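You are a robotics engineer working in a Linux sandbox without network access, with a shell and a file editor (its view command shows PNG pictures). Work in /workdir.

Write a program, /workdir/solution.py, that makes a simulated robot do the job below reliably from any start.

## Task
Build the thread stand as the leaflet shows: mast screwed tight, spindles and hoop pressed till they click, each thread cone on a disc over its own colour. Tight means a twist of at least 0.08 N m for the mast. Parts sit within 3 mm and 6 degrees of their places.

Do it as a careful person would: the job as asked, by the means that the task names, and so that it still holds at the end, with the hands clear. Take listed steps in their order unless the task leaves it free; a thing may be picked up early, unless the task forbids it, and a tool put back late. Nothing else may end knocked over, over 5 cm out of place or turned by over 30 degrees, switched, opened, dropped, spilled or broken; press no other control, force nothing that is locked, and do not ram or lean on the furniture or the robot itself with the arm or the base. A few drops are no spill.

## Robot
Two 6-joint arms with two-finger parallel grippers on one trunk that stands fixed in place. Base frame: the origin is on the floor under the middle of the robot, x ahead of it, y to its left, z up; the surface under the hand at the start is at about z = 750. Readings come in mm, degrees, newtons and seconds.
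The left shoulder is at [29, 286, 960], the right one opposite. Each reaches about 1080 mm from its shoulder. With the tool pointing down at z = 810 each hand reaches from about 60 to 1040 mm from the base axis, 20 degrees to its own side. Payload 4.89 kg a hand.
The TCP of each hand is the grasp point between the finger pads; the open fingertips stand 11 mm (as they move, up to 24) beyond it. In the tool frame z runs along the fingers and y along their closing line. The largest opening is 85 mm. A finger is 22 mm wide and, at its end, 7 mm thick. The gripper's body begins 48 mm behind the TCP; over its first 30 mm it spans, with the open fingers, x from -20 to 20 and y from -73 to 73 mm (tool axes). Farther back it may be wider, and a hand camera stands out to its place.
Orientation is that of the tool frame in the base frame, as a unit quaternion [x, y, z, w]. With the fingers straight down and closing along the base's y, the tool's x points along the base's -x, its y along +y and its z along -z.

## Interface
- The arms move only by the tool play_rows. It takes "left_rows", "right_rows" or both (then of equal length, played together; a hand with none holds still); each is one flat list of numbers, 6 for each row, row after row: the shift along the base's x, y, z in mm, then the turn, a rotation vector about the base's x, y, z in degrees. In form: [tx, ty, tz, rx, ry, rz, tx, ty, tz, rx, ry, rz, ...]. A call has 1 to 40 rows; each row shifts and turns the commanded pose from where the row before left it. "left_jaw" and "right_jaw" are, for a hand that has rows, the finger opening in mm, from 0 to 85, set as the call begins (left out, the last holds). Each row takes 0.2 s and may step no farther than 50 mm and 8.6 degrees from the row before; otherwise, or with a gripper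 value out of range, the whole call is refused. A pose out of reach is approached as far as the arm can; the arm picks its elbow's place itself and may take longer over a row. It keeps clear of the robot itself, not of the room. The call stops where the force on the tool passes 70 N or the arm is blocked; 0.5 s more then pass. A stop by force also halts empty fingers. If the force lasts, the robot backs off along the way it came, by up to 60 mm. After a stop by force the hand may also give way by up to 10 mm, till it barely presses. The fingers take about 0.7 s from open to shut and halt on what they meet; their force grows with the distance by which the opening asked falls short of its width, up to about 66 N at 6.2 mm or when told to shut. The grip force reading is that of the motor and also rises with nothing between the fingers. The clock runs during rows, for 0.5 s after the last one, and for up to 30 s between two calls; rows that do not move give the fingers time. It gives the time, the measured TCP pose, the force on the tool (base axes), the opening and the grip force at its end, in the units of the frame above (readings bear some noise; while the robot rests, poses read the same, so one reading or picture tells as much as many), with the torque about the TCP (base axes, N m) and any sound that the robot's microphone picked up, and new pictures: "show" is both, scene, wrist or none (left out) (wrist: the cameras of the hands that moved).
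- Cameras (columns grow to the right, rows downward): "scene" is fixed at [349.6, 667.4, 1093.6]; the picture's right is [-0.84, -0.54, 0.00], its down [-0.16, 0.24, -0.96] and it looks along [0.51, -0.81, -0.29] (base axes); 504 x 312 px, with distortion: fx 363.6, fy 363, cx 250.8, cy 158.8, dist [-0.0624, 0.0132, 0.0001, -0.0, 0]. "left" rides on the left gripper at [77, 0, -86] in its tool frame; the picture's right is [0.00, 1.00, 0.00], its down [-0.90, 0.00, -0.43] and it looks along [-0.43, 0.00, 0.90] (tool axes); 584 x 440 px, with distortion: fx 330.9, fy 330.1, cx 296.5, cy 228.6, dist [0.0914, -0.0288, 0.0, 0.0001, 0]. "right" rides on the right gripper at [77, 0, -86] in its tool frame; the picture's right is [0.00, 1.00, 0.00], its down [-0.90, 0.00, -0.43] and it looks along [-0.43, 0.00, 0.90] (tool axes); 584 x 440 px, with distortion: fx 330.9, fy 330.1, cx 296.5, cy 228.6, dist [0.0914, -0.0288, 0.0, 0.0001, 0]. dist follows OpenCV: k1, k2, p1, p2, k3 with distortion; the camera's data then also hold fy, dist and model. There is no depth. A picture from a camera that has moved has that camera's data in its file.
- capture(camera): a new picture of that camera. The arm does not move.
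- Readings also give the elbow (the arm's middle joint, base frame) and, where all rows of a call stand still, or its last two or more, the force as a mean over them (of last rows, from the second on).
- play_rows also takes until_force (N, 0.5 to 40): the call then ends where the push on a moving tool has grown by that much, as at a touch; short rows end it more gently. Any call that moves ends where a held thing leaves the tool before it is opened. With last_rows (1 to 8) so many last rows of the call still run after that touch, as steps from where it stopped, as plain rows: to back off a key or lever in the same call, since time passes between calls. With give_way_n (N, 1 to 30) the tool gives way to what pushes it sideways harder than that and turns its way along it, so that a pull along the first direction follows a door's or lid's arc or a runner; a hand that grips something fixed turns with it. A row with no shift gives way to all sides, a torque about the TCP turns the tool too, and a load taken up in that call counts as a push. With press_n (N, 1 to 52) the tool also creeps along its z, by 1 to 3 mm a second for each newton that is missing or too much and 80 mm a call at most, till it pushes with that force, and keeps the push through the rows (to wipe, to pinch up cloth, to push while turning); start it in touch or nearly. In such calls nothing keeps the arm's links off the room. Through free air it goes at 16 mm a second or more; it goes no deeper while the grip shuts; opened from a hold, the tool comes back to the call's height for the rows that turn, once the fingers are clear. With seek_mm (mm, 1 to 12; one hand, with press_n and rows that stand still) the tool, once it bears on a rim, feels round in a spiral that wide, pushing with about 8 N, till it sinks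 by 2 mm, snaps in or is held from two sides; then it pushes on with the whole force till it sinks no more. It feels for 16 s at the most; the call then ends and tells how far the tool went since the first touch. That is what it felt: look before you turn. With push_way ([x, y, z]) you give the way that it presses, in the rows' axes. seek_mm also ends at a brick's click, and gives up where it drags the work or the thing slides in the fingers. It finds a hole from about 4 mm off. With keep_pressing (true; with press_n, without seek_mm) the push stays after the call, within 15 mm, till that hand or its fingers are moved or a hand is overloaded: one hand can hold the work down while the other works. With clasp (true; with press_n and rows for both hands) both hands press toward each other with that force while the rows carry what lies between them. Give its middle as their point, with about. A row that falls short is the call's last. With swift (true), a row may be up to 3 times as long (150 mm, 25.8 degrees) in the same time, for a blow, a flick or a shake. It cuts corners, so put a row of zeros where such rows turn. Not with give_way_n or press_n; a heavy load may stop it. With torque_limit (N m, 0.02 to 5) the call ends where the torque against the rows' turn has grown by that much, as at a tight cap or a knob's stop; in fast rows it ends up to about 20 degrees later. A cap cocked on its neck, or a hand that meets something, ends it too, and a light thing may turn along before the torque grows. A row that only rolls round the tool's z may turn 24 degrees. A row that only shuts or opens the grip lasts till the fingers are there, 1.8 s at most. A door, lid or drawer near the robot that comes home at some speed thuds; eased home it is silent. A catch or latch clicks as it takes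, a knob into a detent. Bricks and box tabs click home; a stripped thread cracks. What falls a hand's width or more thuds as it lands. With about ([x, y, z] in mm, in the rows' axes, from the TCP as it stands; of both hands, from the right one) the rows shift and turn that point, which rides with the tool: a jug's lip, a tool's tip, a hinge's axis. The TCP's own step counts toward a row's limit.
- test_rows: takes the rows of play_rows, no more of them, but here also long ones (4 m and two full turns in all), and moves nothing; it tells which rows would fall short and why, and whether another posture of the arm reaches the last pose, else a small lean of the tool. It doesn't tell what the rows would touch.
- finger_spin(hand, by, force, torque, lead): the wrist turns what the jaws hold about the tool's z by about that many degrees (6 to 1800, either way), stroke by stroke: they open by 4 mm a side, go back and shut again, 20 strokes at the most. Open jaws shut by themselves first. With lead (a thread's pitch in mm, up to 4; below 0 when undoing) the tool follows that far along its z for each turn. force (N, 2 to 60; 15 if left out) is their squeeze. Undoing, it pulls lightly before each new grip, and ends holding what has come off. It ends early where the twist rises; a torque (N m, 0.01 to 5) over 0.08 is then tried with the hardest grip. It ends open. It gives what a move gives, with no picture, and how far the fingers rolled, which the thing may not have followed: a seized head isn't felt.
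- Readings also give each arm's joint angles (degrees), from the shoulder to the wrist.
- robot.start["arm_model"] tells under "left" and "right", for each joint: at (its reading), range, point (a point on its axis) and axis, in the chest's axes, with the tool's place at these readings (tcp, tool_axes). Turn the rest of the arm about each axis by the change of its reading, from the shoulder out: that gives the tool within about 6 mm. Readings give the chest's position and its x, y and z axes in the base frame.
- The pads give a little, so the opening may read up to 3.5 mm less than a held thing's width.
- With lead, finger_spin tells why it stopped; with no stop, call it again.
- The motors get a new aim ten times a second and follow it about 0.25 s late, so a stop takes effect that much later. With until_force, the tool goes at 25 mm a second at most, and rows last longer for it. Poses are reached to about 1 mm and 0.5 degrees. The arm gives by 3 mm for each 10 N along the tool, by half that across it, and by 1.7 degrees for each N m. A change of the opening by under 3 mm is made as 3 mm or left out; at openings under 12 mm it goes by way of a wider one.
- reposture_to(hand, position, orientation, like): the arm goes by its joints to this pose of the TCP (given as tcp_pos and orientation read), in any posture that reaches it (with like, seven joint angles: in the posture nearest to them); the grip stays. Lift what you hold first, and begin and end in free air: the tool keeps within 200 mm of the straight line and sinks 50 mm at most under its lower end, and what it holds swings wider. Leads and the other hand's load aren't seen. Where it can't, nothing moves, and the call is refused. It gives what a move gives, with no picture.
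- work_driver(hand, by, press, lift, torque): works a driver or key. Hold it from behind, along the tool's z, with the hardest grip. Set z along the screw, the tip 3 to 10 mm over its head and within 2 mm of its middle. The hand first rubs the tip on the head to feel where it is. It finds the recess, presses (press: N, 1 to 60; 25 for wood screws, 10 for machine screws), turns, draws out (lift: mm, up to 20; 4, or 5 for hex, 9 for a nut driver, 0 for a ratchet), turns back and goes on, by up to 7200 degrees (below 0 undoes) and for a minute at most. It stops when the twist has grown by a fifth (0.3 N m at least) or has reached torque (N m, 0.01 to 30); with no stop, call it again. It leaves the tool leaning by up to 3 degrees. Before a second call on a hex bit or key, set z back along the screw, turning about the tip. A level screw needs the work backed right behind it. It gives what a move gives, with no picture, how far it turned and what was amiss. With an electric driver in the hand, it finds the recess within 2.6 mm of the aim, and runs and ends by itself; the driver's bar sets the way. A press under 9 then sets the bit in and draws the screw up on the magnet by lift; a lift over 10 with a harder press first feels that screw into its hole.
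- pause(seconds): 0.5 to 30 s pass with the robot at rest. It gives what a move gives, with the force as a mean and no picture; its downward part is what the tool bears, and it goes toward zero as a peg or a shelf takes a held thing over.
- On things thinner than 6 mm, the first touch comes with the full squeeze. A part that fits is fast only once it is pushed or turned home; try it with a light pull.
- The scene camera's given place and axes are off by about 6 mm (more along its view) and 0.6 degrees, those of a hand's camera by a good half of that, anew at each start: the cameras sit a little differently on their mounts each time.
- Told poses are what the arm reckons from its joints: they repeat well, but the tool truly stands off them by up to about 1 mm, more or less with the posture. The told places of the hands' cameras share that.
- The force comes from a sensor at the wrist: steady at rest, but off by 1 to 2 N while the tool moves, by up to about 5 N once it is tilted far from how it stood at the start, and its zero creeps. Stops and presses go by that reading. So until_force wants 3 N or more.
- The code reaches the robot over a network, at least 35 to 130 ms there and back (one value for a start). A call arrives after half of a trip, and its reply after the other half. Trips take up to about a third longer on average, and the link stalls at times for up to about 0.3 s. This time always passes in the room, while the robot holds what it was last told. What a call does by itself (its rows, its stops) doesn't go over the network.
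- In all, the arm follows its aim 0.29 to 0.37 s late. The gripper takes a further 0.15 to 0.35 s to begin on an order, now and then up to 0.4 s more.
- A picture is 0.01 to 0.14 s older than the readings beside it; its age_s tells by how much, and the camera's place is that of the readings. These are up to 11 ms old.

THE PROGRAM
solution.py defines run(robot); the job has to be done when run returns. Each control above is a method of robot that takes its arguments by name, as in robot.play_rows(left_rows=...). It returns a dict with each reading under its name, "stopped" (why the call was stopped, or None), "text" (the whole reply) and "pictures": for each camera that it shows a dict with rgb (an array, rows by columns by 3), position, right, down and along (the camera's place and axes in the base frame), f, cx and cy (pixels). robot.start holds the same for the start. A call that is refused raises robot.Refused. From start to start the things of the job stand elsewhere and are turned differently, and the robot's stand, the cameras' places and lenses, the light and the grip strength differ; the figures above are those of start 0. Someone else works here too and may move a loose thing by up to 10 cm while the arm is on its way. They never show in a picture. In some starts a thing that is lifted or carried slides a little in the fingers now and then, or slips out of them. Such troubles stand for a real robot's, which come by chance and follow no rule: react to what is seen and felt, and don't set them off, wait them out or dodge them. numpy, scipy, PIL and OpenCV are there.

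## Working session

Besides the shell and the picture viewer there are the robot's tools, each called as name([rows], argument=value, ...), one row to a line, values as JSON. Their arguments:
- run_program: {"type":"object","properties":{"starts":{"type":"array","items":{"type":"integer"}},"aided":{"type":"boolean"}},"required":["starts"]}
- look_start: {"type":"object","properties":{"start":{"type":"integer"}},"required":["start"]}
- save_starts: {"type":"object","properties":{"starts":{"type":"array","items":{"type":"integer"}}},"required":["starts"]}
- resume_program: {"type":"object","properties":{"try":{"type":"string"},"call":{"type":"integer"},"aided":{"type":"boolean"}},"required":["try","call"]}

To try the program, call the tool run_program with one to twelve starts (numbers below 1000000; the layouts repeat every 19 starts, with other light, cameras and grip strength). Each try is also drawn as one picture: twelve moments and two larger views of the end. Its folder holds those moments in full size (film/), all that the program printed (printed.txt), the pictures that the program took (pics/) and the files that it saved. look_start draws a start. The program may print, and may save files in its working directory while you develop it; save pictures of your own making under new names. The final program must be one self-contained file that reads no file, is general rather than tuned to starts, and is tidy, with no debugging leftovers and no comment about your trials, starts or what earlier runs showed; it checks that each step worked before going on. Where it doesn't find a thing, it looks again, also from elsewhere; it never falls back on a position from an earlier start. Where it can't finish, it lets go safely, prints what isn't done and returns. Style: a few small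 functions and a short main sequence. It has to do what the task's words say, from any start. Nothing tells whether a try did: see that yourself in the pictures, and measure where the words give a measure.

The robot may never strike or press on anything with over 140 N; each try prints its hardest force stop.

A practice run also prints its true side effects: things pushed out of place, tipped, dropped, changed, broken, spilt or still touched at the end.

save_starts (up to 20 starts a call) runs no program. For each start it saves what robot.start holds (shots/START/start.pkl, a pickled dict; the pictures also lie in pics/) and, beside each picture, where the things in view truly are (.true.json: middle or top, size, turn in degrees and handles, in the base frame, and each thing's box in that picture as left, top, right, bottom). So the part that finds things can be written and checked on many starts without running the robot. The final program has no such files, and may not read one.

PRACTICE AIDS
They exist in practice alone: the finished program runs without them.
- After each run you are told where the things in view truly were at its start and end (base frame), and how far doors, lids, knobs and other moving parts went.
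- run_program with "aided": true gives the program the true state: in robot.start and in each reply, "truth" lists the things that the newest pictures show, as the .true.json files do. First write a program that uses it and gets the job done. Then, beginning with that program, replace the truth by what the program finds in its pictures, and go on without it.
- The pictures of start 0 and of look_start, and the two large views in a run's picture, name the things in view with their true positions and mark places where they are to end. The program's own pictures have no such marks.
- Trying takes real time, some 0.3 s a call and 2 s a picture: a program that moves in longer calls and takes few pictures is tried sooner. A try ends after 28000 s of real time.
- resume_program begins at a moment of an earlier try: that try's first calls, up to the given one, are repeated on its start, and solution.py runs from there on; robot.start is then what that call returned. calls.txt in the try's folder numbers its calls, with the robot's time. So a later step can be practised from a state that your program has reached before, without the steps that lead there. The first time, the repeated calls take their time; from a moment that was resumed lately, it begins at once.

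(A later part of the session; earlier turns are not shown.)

```bash
cd /workdir; cat src/c_see.py
```

```text
# ---------------------------------------------------------------- seeing

class View:
    """A hand camera's picture, with its edge directions, its nearness to the hue of steel, and the fingers masked out."""

    def __init__(self, picture, pose, opening, mount, steel):
        self.picture, self.pose = picture, pose
        self.lens = np.array([[picture['f'], 0, picture['cx']], [0, picture['fy'], picture['cy']], [0, 0, 1]])
        raw = np.dstack([picture['rgb'], np.full(picture['rgb'].shape[:2], 255, np.uint8)])
        raw = cv2.undistort(raw, self.lens, np.array(picture['dist']))
        self.image = cv2.GaussianBlur(np.float32(raw[..., :3]), (0, 0), .7)
        self.image *= 120 / np.percentile(self.image, 70)
        self.free = np.float32(cv2.erode(raw[..., 3], np.ones((5, 5))) > 250)
        self.remount(mount)
        for box in hand_boxes(opening)[:8]:
            self.hide(pose[0] + pose[1].apply(lattice([box])))
        gx, gy = (cv2.Sobel(self.image, -1, k, 1 - k) / 8 for k in (1, 0))
        power = (gx * gx + gy * gy).sum(2)
        noise = 3 * np.median(power) + 2
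        grain = np.dstack([(gy * gy - gx * gx).sum(2), -2 * (gx * gy).sum(2)]) / (power + noise)[..., None]
        self.fine, self.coarse = (cv2.GaussianBlur(np.float32(grain), (0, 0), blur) for blur in (.5, 1.6))
        darkness = np.clip(1 - self.image.mean(2) / np.mean(steel), 0, 1)
        self.steel = np.float32(-np.log(np.linalg.norm(tint(self.image) - tint(steel), axis=2) + .1 * darkness ** 2 + .012))

    def remount(self, mount):
        """Corrects the camera's told place by a shift and a turn in its own axes."""
        axes = Rot.from_matrix([self.picture[k] for k in ('right', 'down', 'along')])
        self.eye = self.picture['position'] + axes.inv().apply(mount[:3])
        self.matrix = (self.lens @ (turn(mount[3:]) * axes).as_matrix()).T

    def riding(self):
        """The same view in the axes of the tool."""
        view = copy.copy(self)
        view.eye, view.matrix = self.pose[1].inv().apply(self.eye - self.pose[0]), self.pose[1].as_matrix().T @ self.matrix
        return view

    def project(self, points):
        q = (points - self.eye.astype(points.dtype)) @ self.matrix.astype(points.dtype)
        return q[..., :2] / np.maximum(q[..., 2:], 5)

    def sample(self, image, uv):
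        count, depth = uv.size // 2, image.shape[2:]
        values = cv2.remap(image, np.resize(np.float32(uv), (count // 256 + 1, 256, 2)), None, cv2.INTER_LINEAR)
        return values.reshape(-1, *depth)[:count].reshape(uv.shape[:-1] + depth)

    def hide(self, points):
        hull = cv2.convexHull(np.int32(np.round(self.project(points))))
        cv2.fillConvexPoly(self.free, hull, 0)
        cv2.polylines(self.free, [hull], True, 0, 4)

    def without(self, parts):
        """The same view with these parts masked out."""
        view = copy.copy(self)
        view.free = self.free.copy()
        for part in parts:
            view.hide(part.cloud())
        return view

    def signs(self, colour):
        """Where the picture has about this colour or, with none given, where it has edges."""
        if colour is None:
            return np.float32(cv2.blur(np.linalg.norm(self.fine, axis=2), (9, 9)) > .3)
        return cv2.dilate(np.float32(np.linalg.norm(tint(self.image) - tint(colour), axis=2) < .16), np.ones((5, 5)))


def tint(colour):
    """A colour without its brightness."""
    return unit(np.asarray(colour) + 10.)


def colour_at(points, views):
    """The median colour over the last but one axis of points and over the views that show them."""
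    colours = [np.where(view.sample(view.free, uv)[..., None] > .9, view.sample(view.image, uv), np.nan)
               for view in views for uv in [view.project(points)]]
    return np.ma.median(np.ma.masked_invalid(np.concatenate(colours, -2)), -2).filled(255)


def likeness(outline, views, sharpness='fine'):
    """How well the pictures' edges run along outline(eye): 1 at best, about 0 by chance."""
    total = weight = 0
    for view in views:
        points, tangents, seen = outline(view.eye)
        uv = view.project(points)
        du, dv = np.moveaxis(view.project(points + tangents) - uv, -1, 0)
        grain, free = view.sample(getattr(view, sharpness), uv), view.sample(view.free, uv)
        length = np.hypot(du, dv) + 1e-6
        total += (seen * free * (grain[..., 0] * (du * du - dv * dv) + grain[..., 1] * 2 * du * dv) / length).sum(-1)
        weight += (seen * (.15 + .85 * free) * length).sum(-1)
    return total / (weight + 1e-6)


def nearest_edges(view, points, tangents, seen, reach):
    """For each outline point the edge pixel across it, the direction across and a weight."""
    uv = view.project(points)
    along = unit(view.project(points + tangents) - uv)
    across = along[:, ::-1] * [1, -1]
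    steps = np.arange(-reach - 1, reach + 1.01, .5)
    line = uv[:, None] + steps[:, None] * across[:, None]
    profile = sum(view.sample(view.image, line + k * along[:, None]) for k in (-1.2, 0, 1.2)) / 3
    slope = np.linalg.norm(profile[:, 2:] - profile[:, :-2], axis=2)
    before, here, after = slope[:, :-2], slope[:, 1:-1], slope[:, 2:]
    peak = (here >= before) & (here >= after)
    best = np.arange(len(uv)), np.argmax(here * peak * np.exp(-(steps[2:-2] / reach) ** 2), 1)
    a, b, c = before[best], here[best], after[best]
    offset = steps[2:-2][best[1]] + .25 * np.clip((a - c) / np.minimum(a - 2 * b + c, -1e-6), -1, 1)
    weight = seen * view.sample(view.free, uv) * peak[best] * np.clip((b - 1.5) / 5, 0, 1)
    return uv + offset[:, None] * across, across, weight


def fit_edges(outline, views, ways, reaches):
    """The change, made up of the rows of ways, that lays outline(change, view) on the pictures' edges."""
    x = np.zeros(len(ways))
    for reach in reaches:
        edges = [nearest_edges(view, *outline(x @ ways, view), reach) for view in views]

        def misses(x):
            points = [outline(x @ ways, view)[0] for view in views]
            return np.concatenate([((view.project(p) - uv) * across).sum(1) * weight
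                                   for view, p, (uv, across, weight) in zip(views, points, edges)] + [x])

        def slopes(x):
            here = misses(x)
            return np.transpose([(misses(x + step) - here) / .05 for step in np.eye(len(x)) * .05])

        x = least_squares(misses, x, slopes, loss='soft_l1', f_scale=reach / 8, max_nfev=4).x
    return x @ ways


def freedom(*spreads):
    """Ways to move: how far a part is expected to shift along and turn about x, y and z."""
    return np.diag(spreads)[np.flatnonzero(spreads)]


def refine(part, views, ways, reaches=(4, 2.5, 1.5)):
    return part.moved(fit_edges(lambda change, view: part.moved(change).outline(view.eye), views, ways, reaches))


def is_seen(part, views, match=FAINT):
    return likeness(part.outline, views) > match
```

```bash
cd /workdir; cat src/d_find.py
```

```text
# ---------------------------------------------------------------- finding

def scores(shape, feet, axes, views, pick=slice(None), sharpness='coarse'):
    """The likeness of the picked edges of a shape at each of many poses."""
    return np.concatenate([likeness(lambda eye: shape.outline(feet[k:k + 4000], axes[k:k + 4000], eye, pick), views, sharpness)
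                           for k in range(0, len(feet), 4000)] + [[]])


def end_scores(shape, feet, axes, views, sharpness):
    """The likeness with the weight on foot and top."""
    picks = zip((*shape.ends, slice(None)), (.25, .25, .5))
    return sum(weight * scores(shape, feet, axes, views, pick, sharpness) for pick, weight in picks)


def shaft_probes(shape, span, step=8):
    """Along the middle span of a rod, sets of three points as (along, aside): one on the rod and two just off it."""
    along = np.arange(-span / 2, span / 2 + 1, step)
    radii = np.interp(along + shape.height / 2, *shape.profile.T) * (-1) ** np.arange(len(along))
    return np.float32([[(z, r / 2), (z, -abs(r) - 2), (z, abs(r) + 2)] for z, r in zip(along, radii)])


def rod_probes(shape):
    """Such sets for a whole rod, with the weight on its ends and shoulders."""
    corners = [(0, -2), *shape.profile, (shape.height, -2)]
    steps = [[((z0 + z1 - shape.height) / 2 + way * np.sign(r1 - r0), side * (r0 + r1) / 2) for way in (1.5, -3.5, -3.5)]
             for (z0, r0), (z1, r1) in zip(corners, corners[1:]) if abs(r1 - r0) > 1.5 for side in (-1, 1, -1, 1)]
    return np.vstack([shaft_probes(shape, shape.height - 4, shape.height / 25), np.float32(steps)])


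def steel_scores(probes, middles, axes, views):
    """For many rods, how much more like steel their probes look on them than off them; shadows and gleams do not change that."""
    middles, axes, total, weight = np.float32(middles), np.float32(axes), 0, 0
    for view in views:
        frames = np.stack([axes, unit(np.cross(axes, middles - np.float32(view.eye)))], 1)
        uv = view.project(middles[:, None] + probes.reshape(-1, 2) @ frames).reshape(-1, *probes.shape)
        (on, *off), free = np.moveaxis(view.sample(view.steel, uv), -1, 0), view.sample(view.free, uv[:, :, 0])
        total += (free * np.tanh((on - np.maximum(*off)) / .4)).sum(1)
        weight += (.3 + .7 * free).sum(1)
    return total / weight


def steel_score(rod, views):
    return steel_scores(rod_probes(rod.shape), [rod.middle], [rod.axis], views)[0]


def is_real(part, views, leniency):
    """Whether the pictures bear a fitted part out. Holders and straight edges mimic a rod, so its shaft has to stand out too."""
    shape, match = part.shape, likeness(part.outline, views)
    if shape not in RODS:
        return match + leniency > shape.match
    if lean(part.axis) > 45:
        return steel_score(part, views) + leniency > .33
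    shaft = scores(shape, [part.foot], [part.axis], views, shape.shaft, 'fine')[0]
    return match > shape.match and shaft > .33 and (lean(part.axis) < 2 or shape is MAST or steel_score(part, views) > .15)


def best_apart(shape, feet, axes, score, count, gap):
    """The parts at the poses that score best, no two feet within a gap of each other."""
    found = []
    while np.isfinite(score).any() and len(found) < count:
        best = np.argmax(score)
        found.append(Part(shape, feet[best], swing(axes[best])))
        score = np.where(np.linalg.norm(feet - feet[best], axis=1) > gap, score, -np.inf)
    return found


def best_poses(shape, feet, axes, views, count):
    """The parts that match best among these poses."""
    keep = np.argsort(-scores(shape, feet, axes, views, slice(None, None, 5)))[:4000]
    return best_apart(shape, feet[keep], axes[keep], scores(shape, feet[keep], axes[keep], views), count, 15)


def orient(part, views):
    """The part turned about its axis so that its marks match."""
    if len(part.shape.marks[0]) == 0:
        return part
    angles = np.arange(-part.shape.period / 2, part.shape.period / 2, 2)
    return max(map(part.turned, angles), key=lambda p: likeness(lambda eye: p.marks(), views, 'coarse'))


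def resting_poses(shape, spots, floors, axes, signs=()):
    """Poses in which the shape rests on a floor; with signs, as (view, map), only where most of them show one."""
    heights, radii = shape.profile.T
    rises = np.max((shape.height / 2 - heights) * axes[:, 2:] + radii * np.hypot(*axes[:, :2].T)[:, None], 1).round(1)
    feet, turned = [], []
    for floor, rise in itertools.product(floors, np.unique(rises)):
        middles = np.c_[spots, np.full(len(spots), floor + rise)]
        if signs:
            middles = middles[sum(view.sample(view.free * (2 * sign - 1), view.project(middles)) for view, sign in signs) > .5]
        for axis in axes[rises == rise]:
            feet.append(np.float32(middles - axis * shape.height / 2))
            turned.append(np.tile(np.float32(axis), (len(middles), 1)))
    return np.vstack(feet), np.vstack(turned)


def spots_round(centre, radius, step=3):
    spots = grid(*[np.arange(-radius, radius + 1, step)] * 2)
    return centre[:2] + spots[np.hypot(*spots.T) <= radius]


def find_base(view, like):
    """What looks most like the base in a picture, turned nearest to like."""
    poses = resting_poses(BASE, spots_round(np.array([750, 0]), 340, 4), [TABLE], UP[None])
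    bases = [orient(Part(BASE, plate.foot, like), [view]) for plate in best_poses(BASE, *poses, [view], 4)]
    bases = [refine(base, [view], freedom(5, 5, 3, 0, 0, 3), (6, 3, 2)) for base in bases]
    return max(bases, key=lambda base: likeness(base.outline, [view]))


def calibrate(base, mount, views, doubt):
    """The base and the camera's true place on its mount, fitted together to views from all round."""
    def outline(change, view):
        view.remount(mount + change[6:])
        return base.moved(change[:6]).outline(view.eye)

    base = Part(BASE, [*base.foot[:2], TABLE], base.rotation)
    change = fit_edges(outline, views, doubt * freedom(10, 10, 0, 0, 0, 5, 8, 8, 12, 1, 1, 1), (18, 12, 9, 6, 3, 2, 1.5))
    for view in views:
        view.remount(mount + change[6:])
    return base.moved(change[:6]), mount + change[6:]


def patch_colours(base, views):
    spots = np.stack([circle(69 * way + PLATE * UP, 21, 12)[0] for way in unit(SOCKETS)])
    return colour_at(base.points(spots.reshape(-1, 3)).reshape(spots.shape), views)


def cone_colour(cone, views, colours):
    """The number of the patch that has the colour of this cone's thread."""
    thread = cone.points(np.vstack([circle(z * UP, 10, 6)[0] for z in (25, 35, 45)]))
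    return int(np.argmin(np.linalg.norm(tint(colours) - tint(colour_at(thread, views)), axis=1)))


def overlap(a, b):
    """Whether two fitted parts claim the same room."""
    spines = [p.points(np.outer(np.linspace(.1, .9, 12) * p.shape.height, UP)) for p in (a, b)]
    gap = np.linalg.norm(spines[0][:, None] - spines[1], axis=2).min()
    return gap < max(.38 * (a.shape.width + b.shape.width), 7 if lean(a.axis) + lean(b.axis) > 20 else 14)


def settle(part, views):
    """The part fitted to the views: upright on a floor, unless it matches clearly better when tipped."""
    shape = part.shape
    if shape in (DISC, HOOP) and part.foot[2] < TRAY + 5:
        poses = resting_poses(shape, spots_round(part.middle, 6, 1.5), shape.floors, directions((0, 5, 10, 16, 22), 6))
        part = best_poses(shape, *poses, views, 1)[0]
    tipped = refine(orient(part, views), views, freedom(3, 3, 1.5, 8, 8, 3 * (shape is HOOP)))
    uprights = [Part(shape, [*tipped.middle[:2], floor], swing(tipped.axis).inv() * tipped.rotation) for floor in shape.floors]
    uprights = [refine(upright, views, freedom(2, 2, 0, 0, 0, 0), (2, 1.5)) for upright in uprights]
    upright = max(uprights, key=lambda upright: likeness(upright.outline, views))
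    is_tipped = max(np.radians(lean(tipped.axis)) * max(2 * shape.radius, shape.height), abs(upright.foot - tipped.foot)[2]) > 6
    return tipped if is_tipped and likeness(tipped.outline, views) > likeness(upright.outline, views) + .04 else upright


def varied(middles, axes, *ranges):
    """The poses of lying rods, each shifted along, aside and up and turned by a yaw and a pitch in all these ways."""
    along, aside, up, yaw, pitch = grid(*ranges).T[..., None, None]
    across = unit(np.cross(UP, axes))
    turned = unit(axes + np.tan(np.radians(yaw)) * across + np.tan(np.radians(pitch)) * np.cross(axes, across))
    return (middles + along * turned + aside * across + up * UP).reshape(-1, 3), turned.reshape(-1, 3)


def best_lines(probes, middles, axes, views, count=1):
    """The poses at which the probes of a rod score best and are not sunk in the table."""
    able = np.flatnonzero(middles[:, 2] - np.abs(axes[:, 2]) * probes[..., 0].max() > TABLE + 1)
    able = able[np.argsort(-steel_scores(probes, middles[able], axes[able], views))[:count]]
    return middles[able], axes[able]


def lying_rods(shape, views, centre):
    """Rough matches for a rod that lies or leans on something round a place: short level pieces, drawn out to length."""
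    spots = grid(np.arange(-220, 221, 15), np.arange(-220, 221, 3), TABLE + shape.width / 2 + np.arange(0, 37, 6))
    spots, shaft, lines = spots[np.hypot(*spots[:, :2].T) < 220], shaft_probes(shape, .7 * shape.height), []
    for heading in np.arange(0., 180, 9):
        pieces = spin(heading).apply(spots) + centre * [1, 1, 0], np.tile(level(heading), (len(spots), 1))
        pieces = best_lines(shaft_probes(shape, 32), *pieces, views, 100)
        lines.append(best_lines(shaft, *varied(*pieces, [-12, 0, 12], [-1, 1], [0], [-3, 0, 3], np.arange(-25, 26, 5)), views, 400))
    middles, axes = map(np.vstack, zip(*lines))
    score = steel_scores(shaft, middles, axes, views)
    return best_apart(shape, middles - axes * shape.height / 2, axes, np.where(score > .4, score, -np.inf), 5, shape.height / 2)


def settle_rod(rod, views):
    """A rod that lies about level, fitted to the views: first its shaft, then its ends, either way round."""
    shape, steps, fits = rod.shape, np.arange(-4, 5), []
    middle, axis = rod.middle[None], rod.axis[None]
    for ranges in (([-24, -12, 0, 12, 24], 2 * steps, 4 * steps, 3 * steps, 6 * steps), ([-8, 0, 8], .6 * steps, steps, steps, steps)):
        middle, axis = best_lines(shaft_probes(shape, .7 * shape.height), *varied(middle, axis, *ranges), views)
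    for shift, way in itertools.product((-27, 0, 27), (1, -1)):
        line = middle + shift * axis, way * axis
        for ranges in ((np.arange(-13, 14), [-1, 0, 1], [0, 2], [-1.5, 0, 1.5], [-2, 0, 2]), [[-.7, 0, .7]] * 5):
            line = best_lines(rod_probes(shape), *varied(*line, *ranges), views)
        fits += [refine(Part(shape, m - a * shape.height / 2, swing(a)), views, freedom(1, 1, 1, 2, 2, 2), (2, 1.5)) for m, a in zip(*line)]
    rod = max(fits, key=lambda fit: steel_score(fit, views) + likeness(fit.outline, views), default=rod)
    return rod.raised(max(TABLE - rod.cloud()[:, 2].min(), 0))


def resting_parts(shape, views, centre, count, floors, axes, signs=()):
    """The best matches for a part that rests on a floor round a place."""
    poses = resting_poses(shape, spots_round(centre, 230), floors, axes, signs)
    return [settle(part, views) for part in best_poses(shape, *poses, views, 2 * count + 4)]


def fit_load(load, views):
    """The load as views in the tool's axes show it, slid and swivelled between the pads, and how much better that matches."""
    def best_of(ways, sharpness):
        slide, swivel, aside = ways.T
        pad, turns = min(10, load.middle[2]) * UP, turn(np.outer(swivel, [0, 1, 0]))
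        feet = pad + turns.apply(load.foot - pad - np.outer(slide, load.axis)) + np.outer(aside, [0, 1, 0])
        score = end_scores(shape, feet, turns.apply(load.axis), views, sharpness) - .003 * np.abs(ways) @ [1, 1 + 30 / shape.height, 1]
        k = np.argmax(score)
        return score[k], ways[k], Part(shape, feet[k], turns[k] * load.rotation, load.colour)

    shape = load.shape
    reach = fingertip(shape.width) - load.points(shape.height * UP)[2]
    near = grid(np.arange(-2.5, 2.6, .5), np.arange(-1.25, 1.3, .25), np.arange(-1.5, 1.6, .5))
    rough = best_of(grid(np.arange(-6, reach - 3), np.arange(-36, 37), [-1, 0, 1]), 'coarse')[1]
    score, _, fitted = best_of(rough + near, 'fine')
    return fitted, score - best_of(near, 'fine')[0]
```

```bash
cd /workdir; cat src/e_arm.py
```

```text
# ---------------------------------------------------------------- moving

def between(start, end, step):
    """Poses in steps from start (left out) to end; the hand turns by way of heading 0, as its wrist must."""
    headings = [heading_of(pose[1]) for pose in (start, end)]
    leans = [(pose[1] * pointing(h).inv()).as_rotvec(degrees=True) for pose, h in zip((start, end), headings)]
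    angle = abs(headings[1] - headings[0]) + np.linalg.norm(leans[1] - leans[0])
    count = int(max(np.linalg.norm(end[0] - start[0]) / step, angle / 8)) + 1
    places, tipped, turned = (np.linspace(a, b, count + 1)[1:] for a, b in ((start[0], end[0]), leans, headings))
    return places, turn(tipped) * pointing(turned)


def raised(pose, height):
    return pose[0] + height * UP, pose[1]


def backed(pose, distance):
    return pose[0] - distance * pose[1].apply(UP), pose[1]


class Arm:
    """One arm with its hand and camera. load is the part that it holds, in the tool frame, and origin where it took that."""

    def __init__(self, robot, side):
        self.robot, self.side, self.reply = robot, side, robot.start
        self.sign = 1 if side == 'left' else -1
        self.shoulder = np.add(robot.start['chest position'], robot.start['arm_model'][side]['point'][0])
        self.mount, self.colours, self.steel = np.zeros(6), None, np.full(3, 100.)
        self.load, self.origin, self.clicked = None, None, False

    def read(self, name):
        return np.array(self.reply[f'{self.side}_{name}'])

    @property
    def pose(self):
        return self.read('tcp_pos'), Rot.from_quat(self.read('orientation'))

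    @property
    def opening(self):
        return float(np.clip(self.read('grip_width'), 0, 85))

    @property
    def held(self):
        return self.load.carried(self.pose)

    def cloud(self):
        return self.pose[0] + self.pose[1].apply(lattice(hand_boxes(self.opening), 4))

    def call(self, control, **arguments):
        try:
            return getattr(self.robot, control)(**arguments)
        except self.robot.Refused as refusal:
            raise Trouble(f'{control} was refused: {refusal}') from refusal

    def look(self):
        picture = self.call('capture', camera=self.side)['pictures'][self.side]
        return View(picture, self.pose, self.opening, self.mount, self.steel)

    def play(self, rows, jaw=None, **options):
        """Plays rows and tells why they were stopped, if they were."""
        options[f'{self.side}_rows'] = np.ravel(rows).tolist()
        if jaw is not None:
            options[f'{self.side}_jaw'] = float(np.clip(jaw, 0, 85))
        self.reply = self.call('play_rows', **options)
        self.clicked |= 'heard: snap' in self.reply['text']
        if self.load and (self.opening < self.load.shape.width - 5 or 'left the tool' in self.reply['text']):
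            name, self.load = self.load.shape.name, None
            raise Trouble(f'the {name} slipped out of the fingers')
        return self.reply['stopped']

    def jaw(self, opening):
        self.play(np.zeros((6, 6)), opening)

    def follow(self, poses, step=35, jaw=None, **options):
        """Goes straight from pose to pose, with a halt at each; tells why it was stopped, if it was."""
        rows, last = [], self.pose
        for pose in poses:
            for place, tool in zip(*between(last, pose, step)):
                rows.append(np.r_[place - last[0], (tool * last[1].inv()).as_rotvec(degrees=True)])
                last = place, tool
            rows += [np.zeros(6)] * 2
        for k in range(0, len(rows), 40):
            stopped = self.play(rows[k:k + 40], jaw, **options)
            if stopped:
                return stopped

    def move(self, *poses, **options):
        stopped = self.follow(poses, **options)
        if stopped or np.linalg.norm(self.pose[0] - poses[-1][0]) > 25:
            raise Trouble(f'the {self.side} hand did not get to its place: {stopped}')

    def feel(self, pose, step=4.5, force=5):
        """Goes slowly to a pose; True if it touched something on the way."""
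        return bool(self.follow([pose], step, until_force=force))

    def wrist(self, places, tools):
        """The middles of the three wrist joints for these poses."""
        fingers = tools.apply(UP)
        last = places - 242 * fingers
        x, y = np.moveaxis(last - self.shoulder, -1, 0)[:2]
        across = level(np.degrees(np.arctan2(y, x) + self.sign * np.arcsin(127 / np.hypot(x, y))) + 90)
        middle = last - 100 * unit(np.cross(fingers, across))
        return np.stack([middle + self.sign * 127 * across, middle, last], -2)

    def reaches(self, places, tools):
        stretch = np.linalg.norm(self.wrist(places, tools)[..., 0, :] - self.shoulder, axis=-1)
        return (stretch < 803) & (np.abs(heading_of(tools)) < 146) & (lean(-tools.apply(UP)) < 62)

    def within_reach(self, pose):
        """The pose, drawn toward the shoulder as far as need be."""
        way = unit((self.shoulder - pose[0]) * [1, 1, 0])
        return next((p for k in range(0, 400, 5) for p in [(pose[0] + k * way, pose[1])] if self.reaches(*p)), pose)

    def room(self, places, tools, opening, cloud, load=None):
        """For each pose the least distance of hand, wrist and load from the cloud's points and from the table."""
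        cloud = cloud[np.linalg.norm(cloud - places[:, None], axis=2).min(0) < 400]
        cloud = np.vstack([cloud, np.zeros(3)])
        local = np.float32((cloud - places[:, None]) @ tools.as_matrix())
        boxes, wrist = np.float32(hand_boxes(opening)), self.wrist(places, tools)
        gaps = [np.linalg.norm(local - np.clip(local, *box), axis=2) for box in boxes]
        gaps += [np.linalg.norm(cloud - wrist[:, k, None], axis=2) - 70 for k in range(3)]
        gaps += [places[:, 2:] + tools.as_matrix()[:, 2] @ lattice(boxes[4:]).T - TRAY,
                 wrist[..., 2] - 70 - TRAY]
        if load:
            x, y, z = np.moveaxis((local - load.foot) @ load.rotation.as_matrix(), -1, 0)
            gaps.append(np.max([np.hypot(x, y) - load.shape.radius, -z, z - load.shape.height], 0))
        return np.hstack(gaps).min(1)

    def travel(self, goal, cloud, jaw=None):
        """Goes up, across and down to a pose, on the shortest of some ways that has room; by feel where it is tight."""
        def room(*way):
            legs = [between(a, b, 12) for a, b in zip(way, way[1:])]
            path = np.vstack([leg[0] for leg in legs]), Rot.concatenate([leg[1] for leg in legs])
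            openings = {self.opening, self.opening if jaw is None else jaw}
            return min(self.room(*path, opening, cloud, self.load).min() for opening in openings) - 100 * (not self.reaches(*path).all())

        def over(pose, height):
            rise = height - pose[0][2]
            straight, slanted = map(self.within_reach, (raised(pose, rise), backed(pose, -rise / pose[1].apply(UP)[2])))
            return slanted if room(pose, straight) < 1 < room(pose, slanted) else straight

        start, best = self.pose, (-np.inf, None)
        aside = np.cross(unit((goal[0] - start[0]) * [1, 1, 0]), UP)
        for rise, bend in sorted(grid([0, 30, 60, 100, 150], [0, 60, -60, 120, -120]), key=lambda w: 3 * w[0] + abs(w[1]) - .6 * w[1] * aside[0]):
            way = [over(pose, max(start[0][2], goal[0][2]) + rise) for pose in (start, goal)]
            if bend:
                places, tools = between(*way, 5)
                way.insert(1, (places[len(places) * 2 // 3] + bend * aside, tools[len(places) * 2 // 3]))
            best = max(best, (room(*way), way), key=lambda option: option[0])
            if best[0] > 12:
                break
        if best[0] < 2:
            raise Trouble(f'there is no free way for the {self.side} hand')
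        up, *across = best[1]
        way = [up] * bool(np.linalg.norm(up[0] - start[0]) > 1) + across + [goal] * bool(np.linalg.norm(across[-1][0] - goal[0]) > .1)
        self.move(*way, jaw=jaw, **({'until_force': 10} if room(start, *way) < 1 else {}))
        if np.linalg.norm(self.read('ft_force')) > 18:
            self.move(raised(self.pose, 40))
            raise Trouble(f'the {self.side} hand met something')

    def relax(self, unloaded):
        """Gives way till the hand feels no more force than it did in free air."""
        for _ in range(4):
            force = self.read('ft_force') - unloaded
            if np.linalg.norm(force) < 6:
                return
            self.play([np.r_[force * [.15, .15, .35], 0, 0, 0], np.zeros(6), np.zeros(6)])

    def press(self, force, radius=0.):
        """Presses down with a force and eases off again. With a radius it circles, round a point farther in, as the arm yields outward."""
        unloaded, inward = self.read('ft_force'), force / 14 * unit((self.shoulder - self.pose[0]) * [1, 1, 0])
        self.play([[0, 0, -force / 24, 0, 0, 0]] * 4)
        path = [np.outer(np.arange(-10, 7).clip(0) / 6, inward), circle(inward, radius, 14)[0], np.zeros((2, 3))]
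        shifts = np.diff(np.vstack(path), axis=0) if radius else np.zeros((16, 3))
        self.play(np.pad(shifts, ((0, 0), (0, 3))), press_n=force, push_way=[0, 0, -1])
        self.relax(unloaded)

    def grip(self, held):
        """Shuts the fingers on a part, which they centre."""
        shape = held.shape
        self.jaw(0 if shape.width < 20 else shape.width - 10)
        if not -4 < self.opening - shape.width < 3:
            raise Trouble(f'the fingers did not get hold of the {shape.name}')
        self.load, self.origin = held.moved(np.r_[0, -held.middle[1], 0, 0, 0, 0]), self.pose

    def let_go(self, back=70):
        """Opens the fingers and draws them away."""
        opening, self.load = (self.load.shape.width if self.load else self.opening) + PLAY, None
        self.jaw(opening)
        self.follow([self.within_reach(backed(self.pose, back))], step=20)
```

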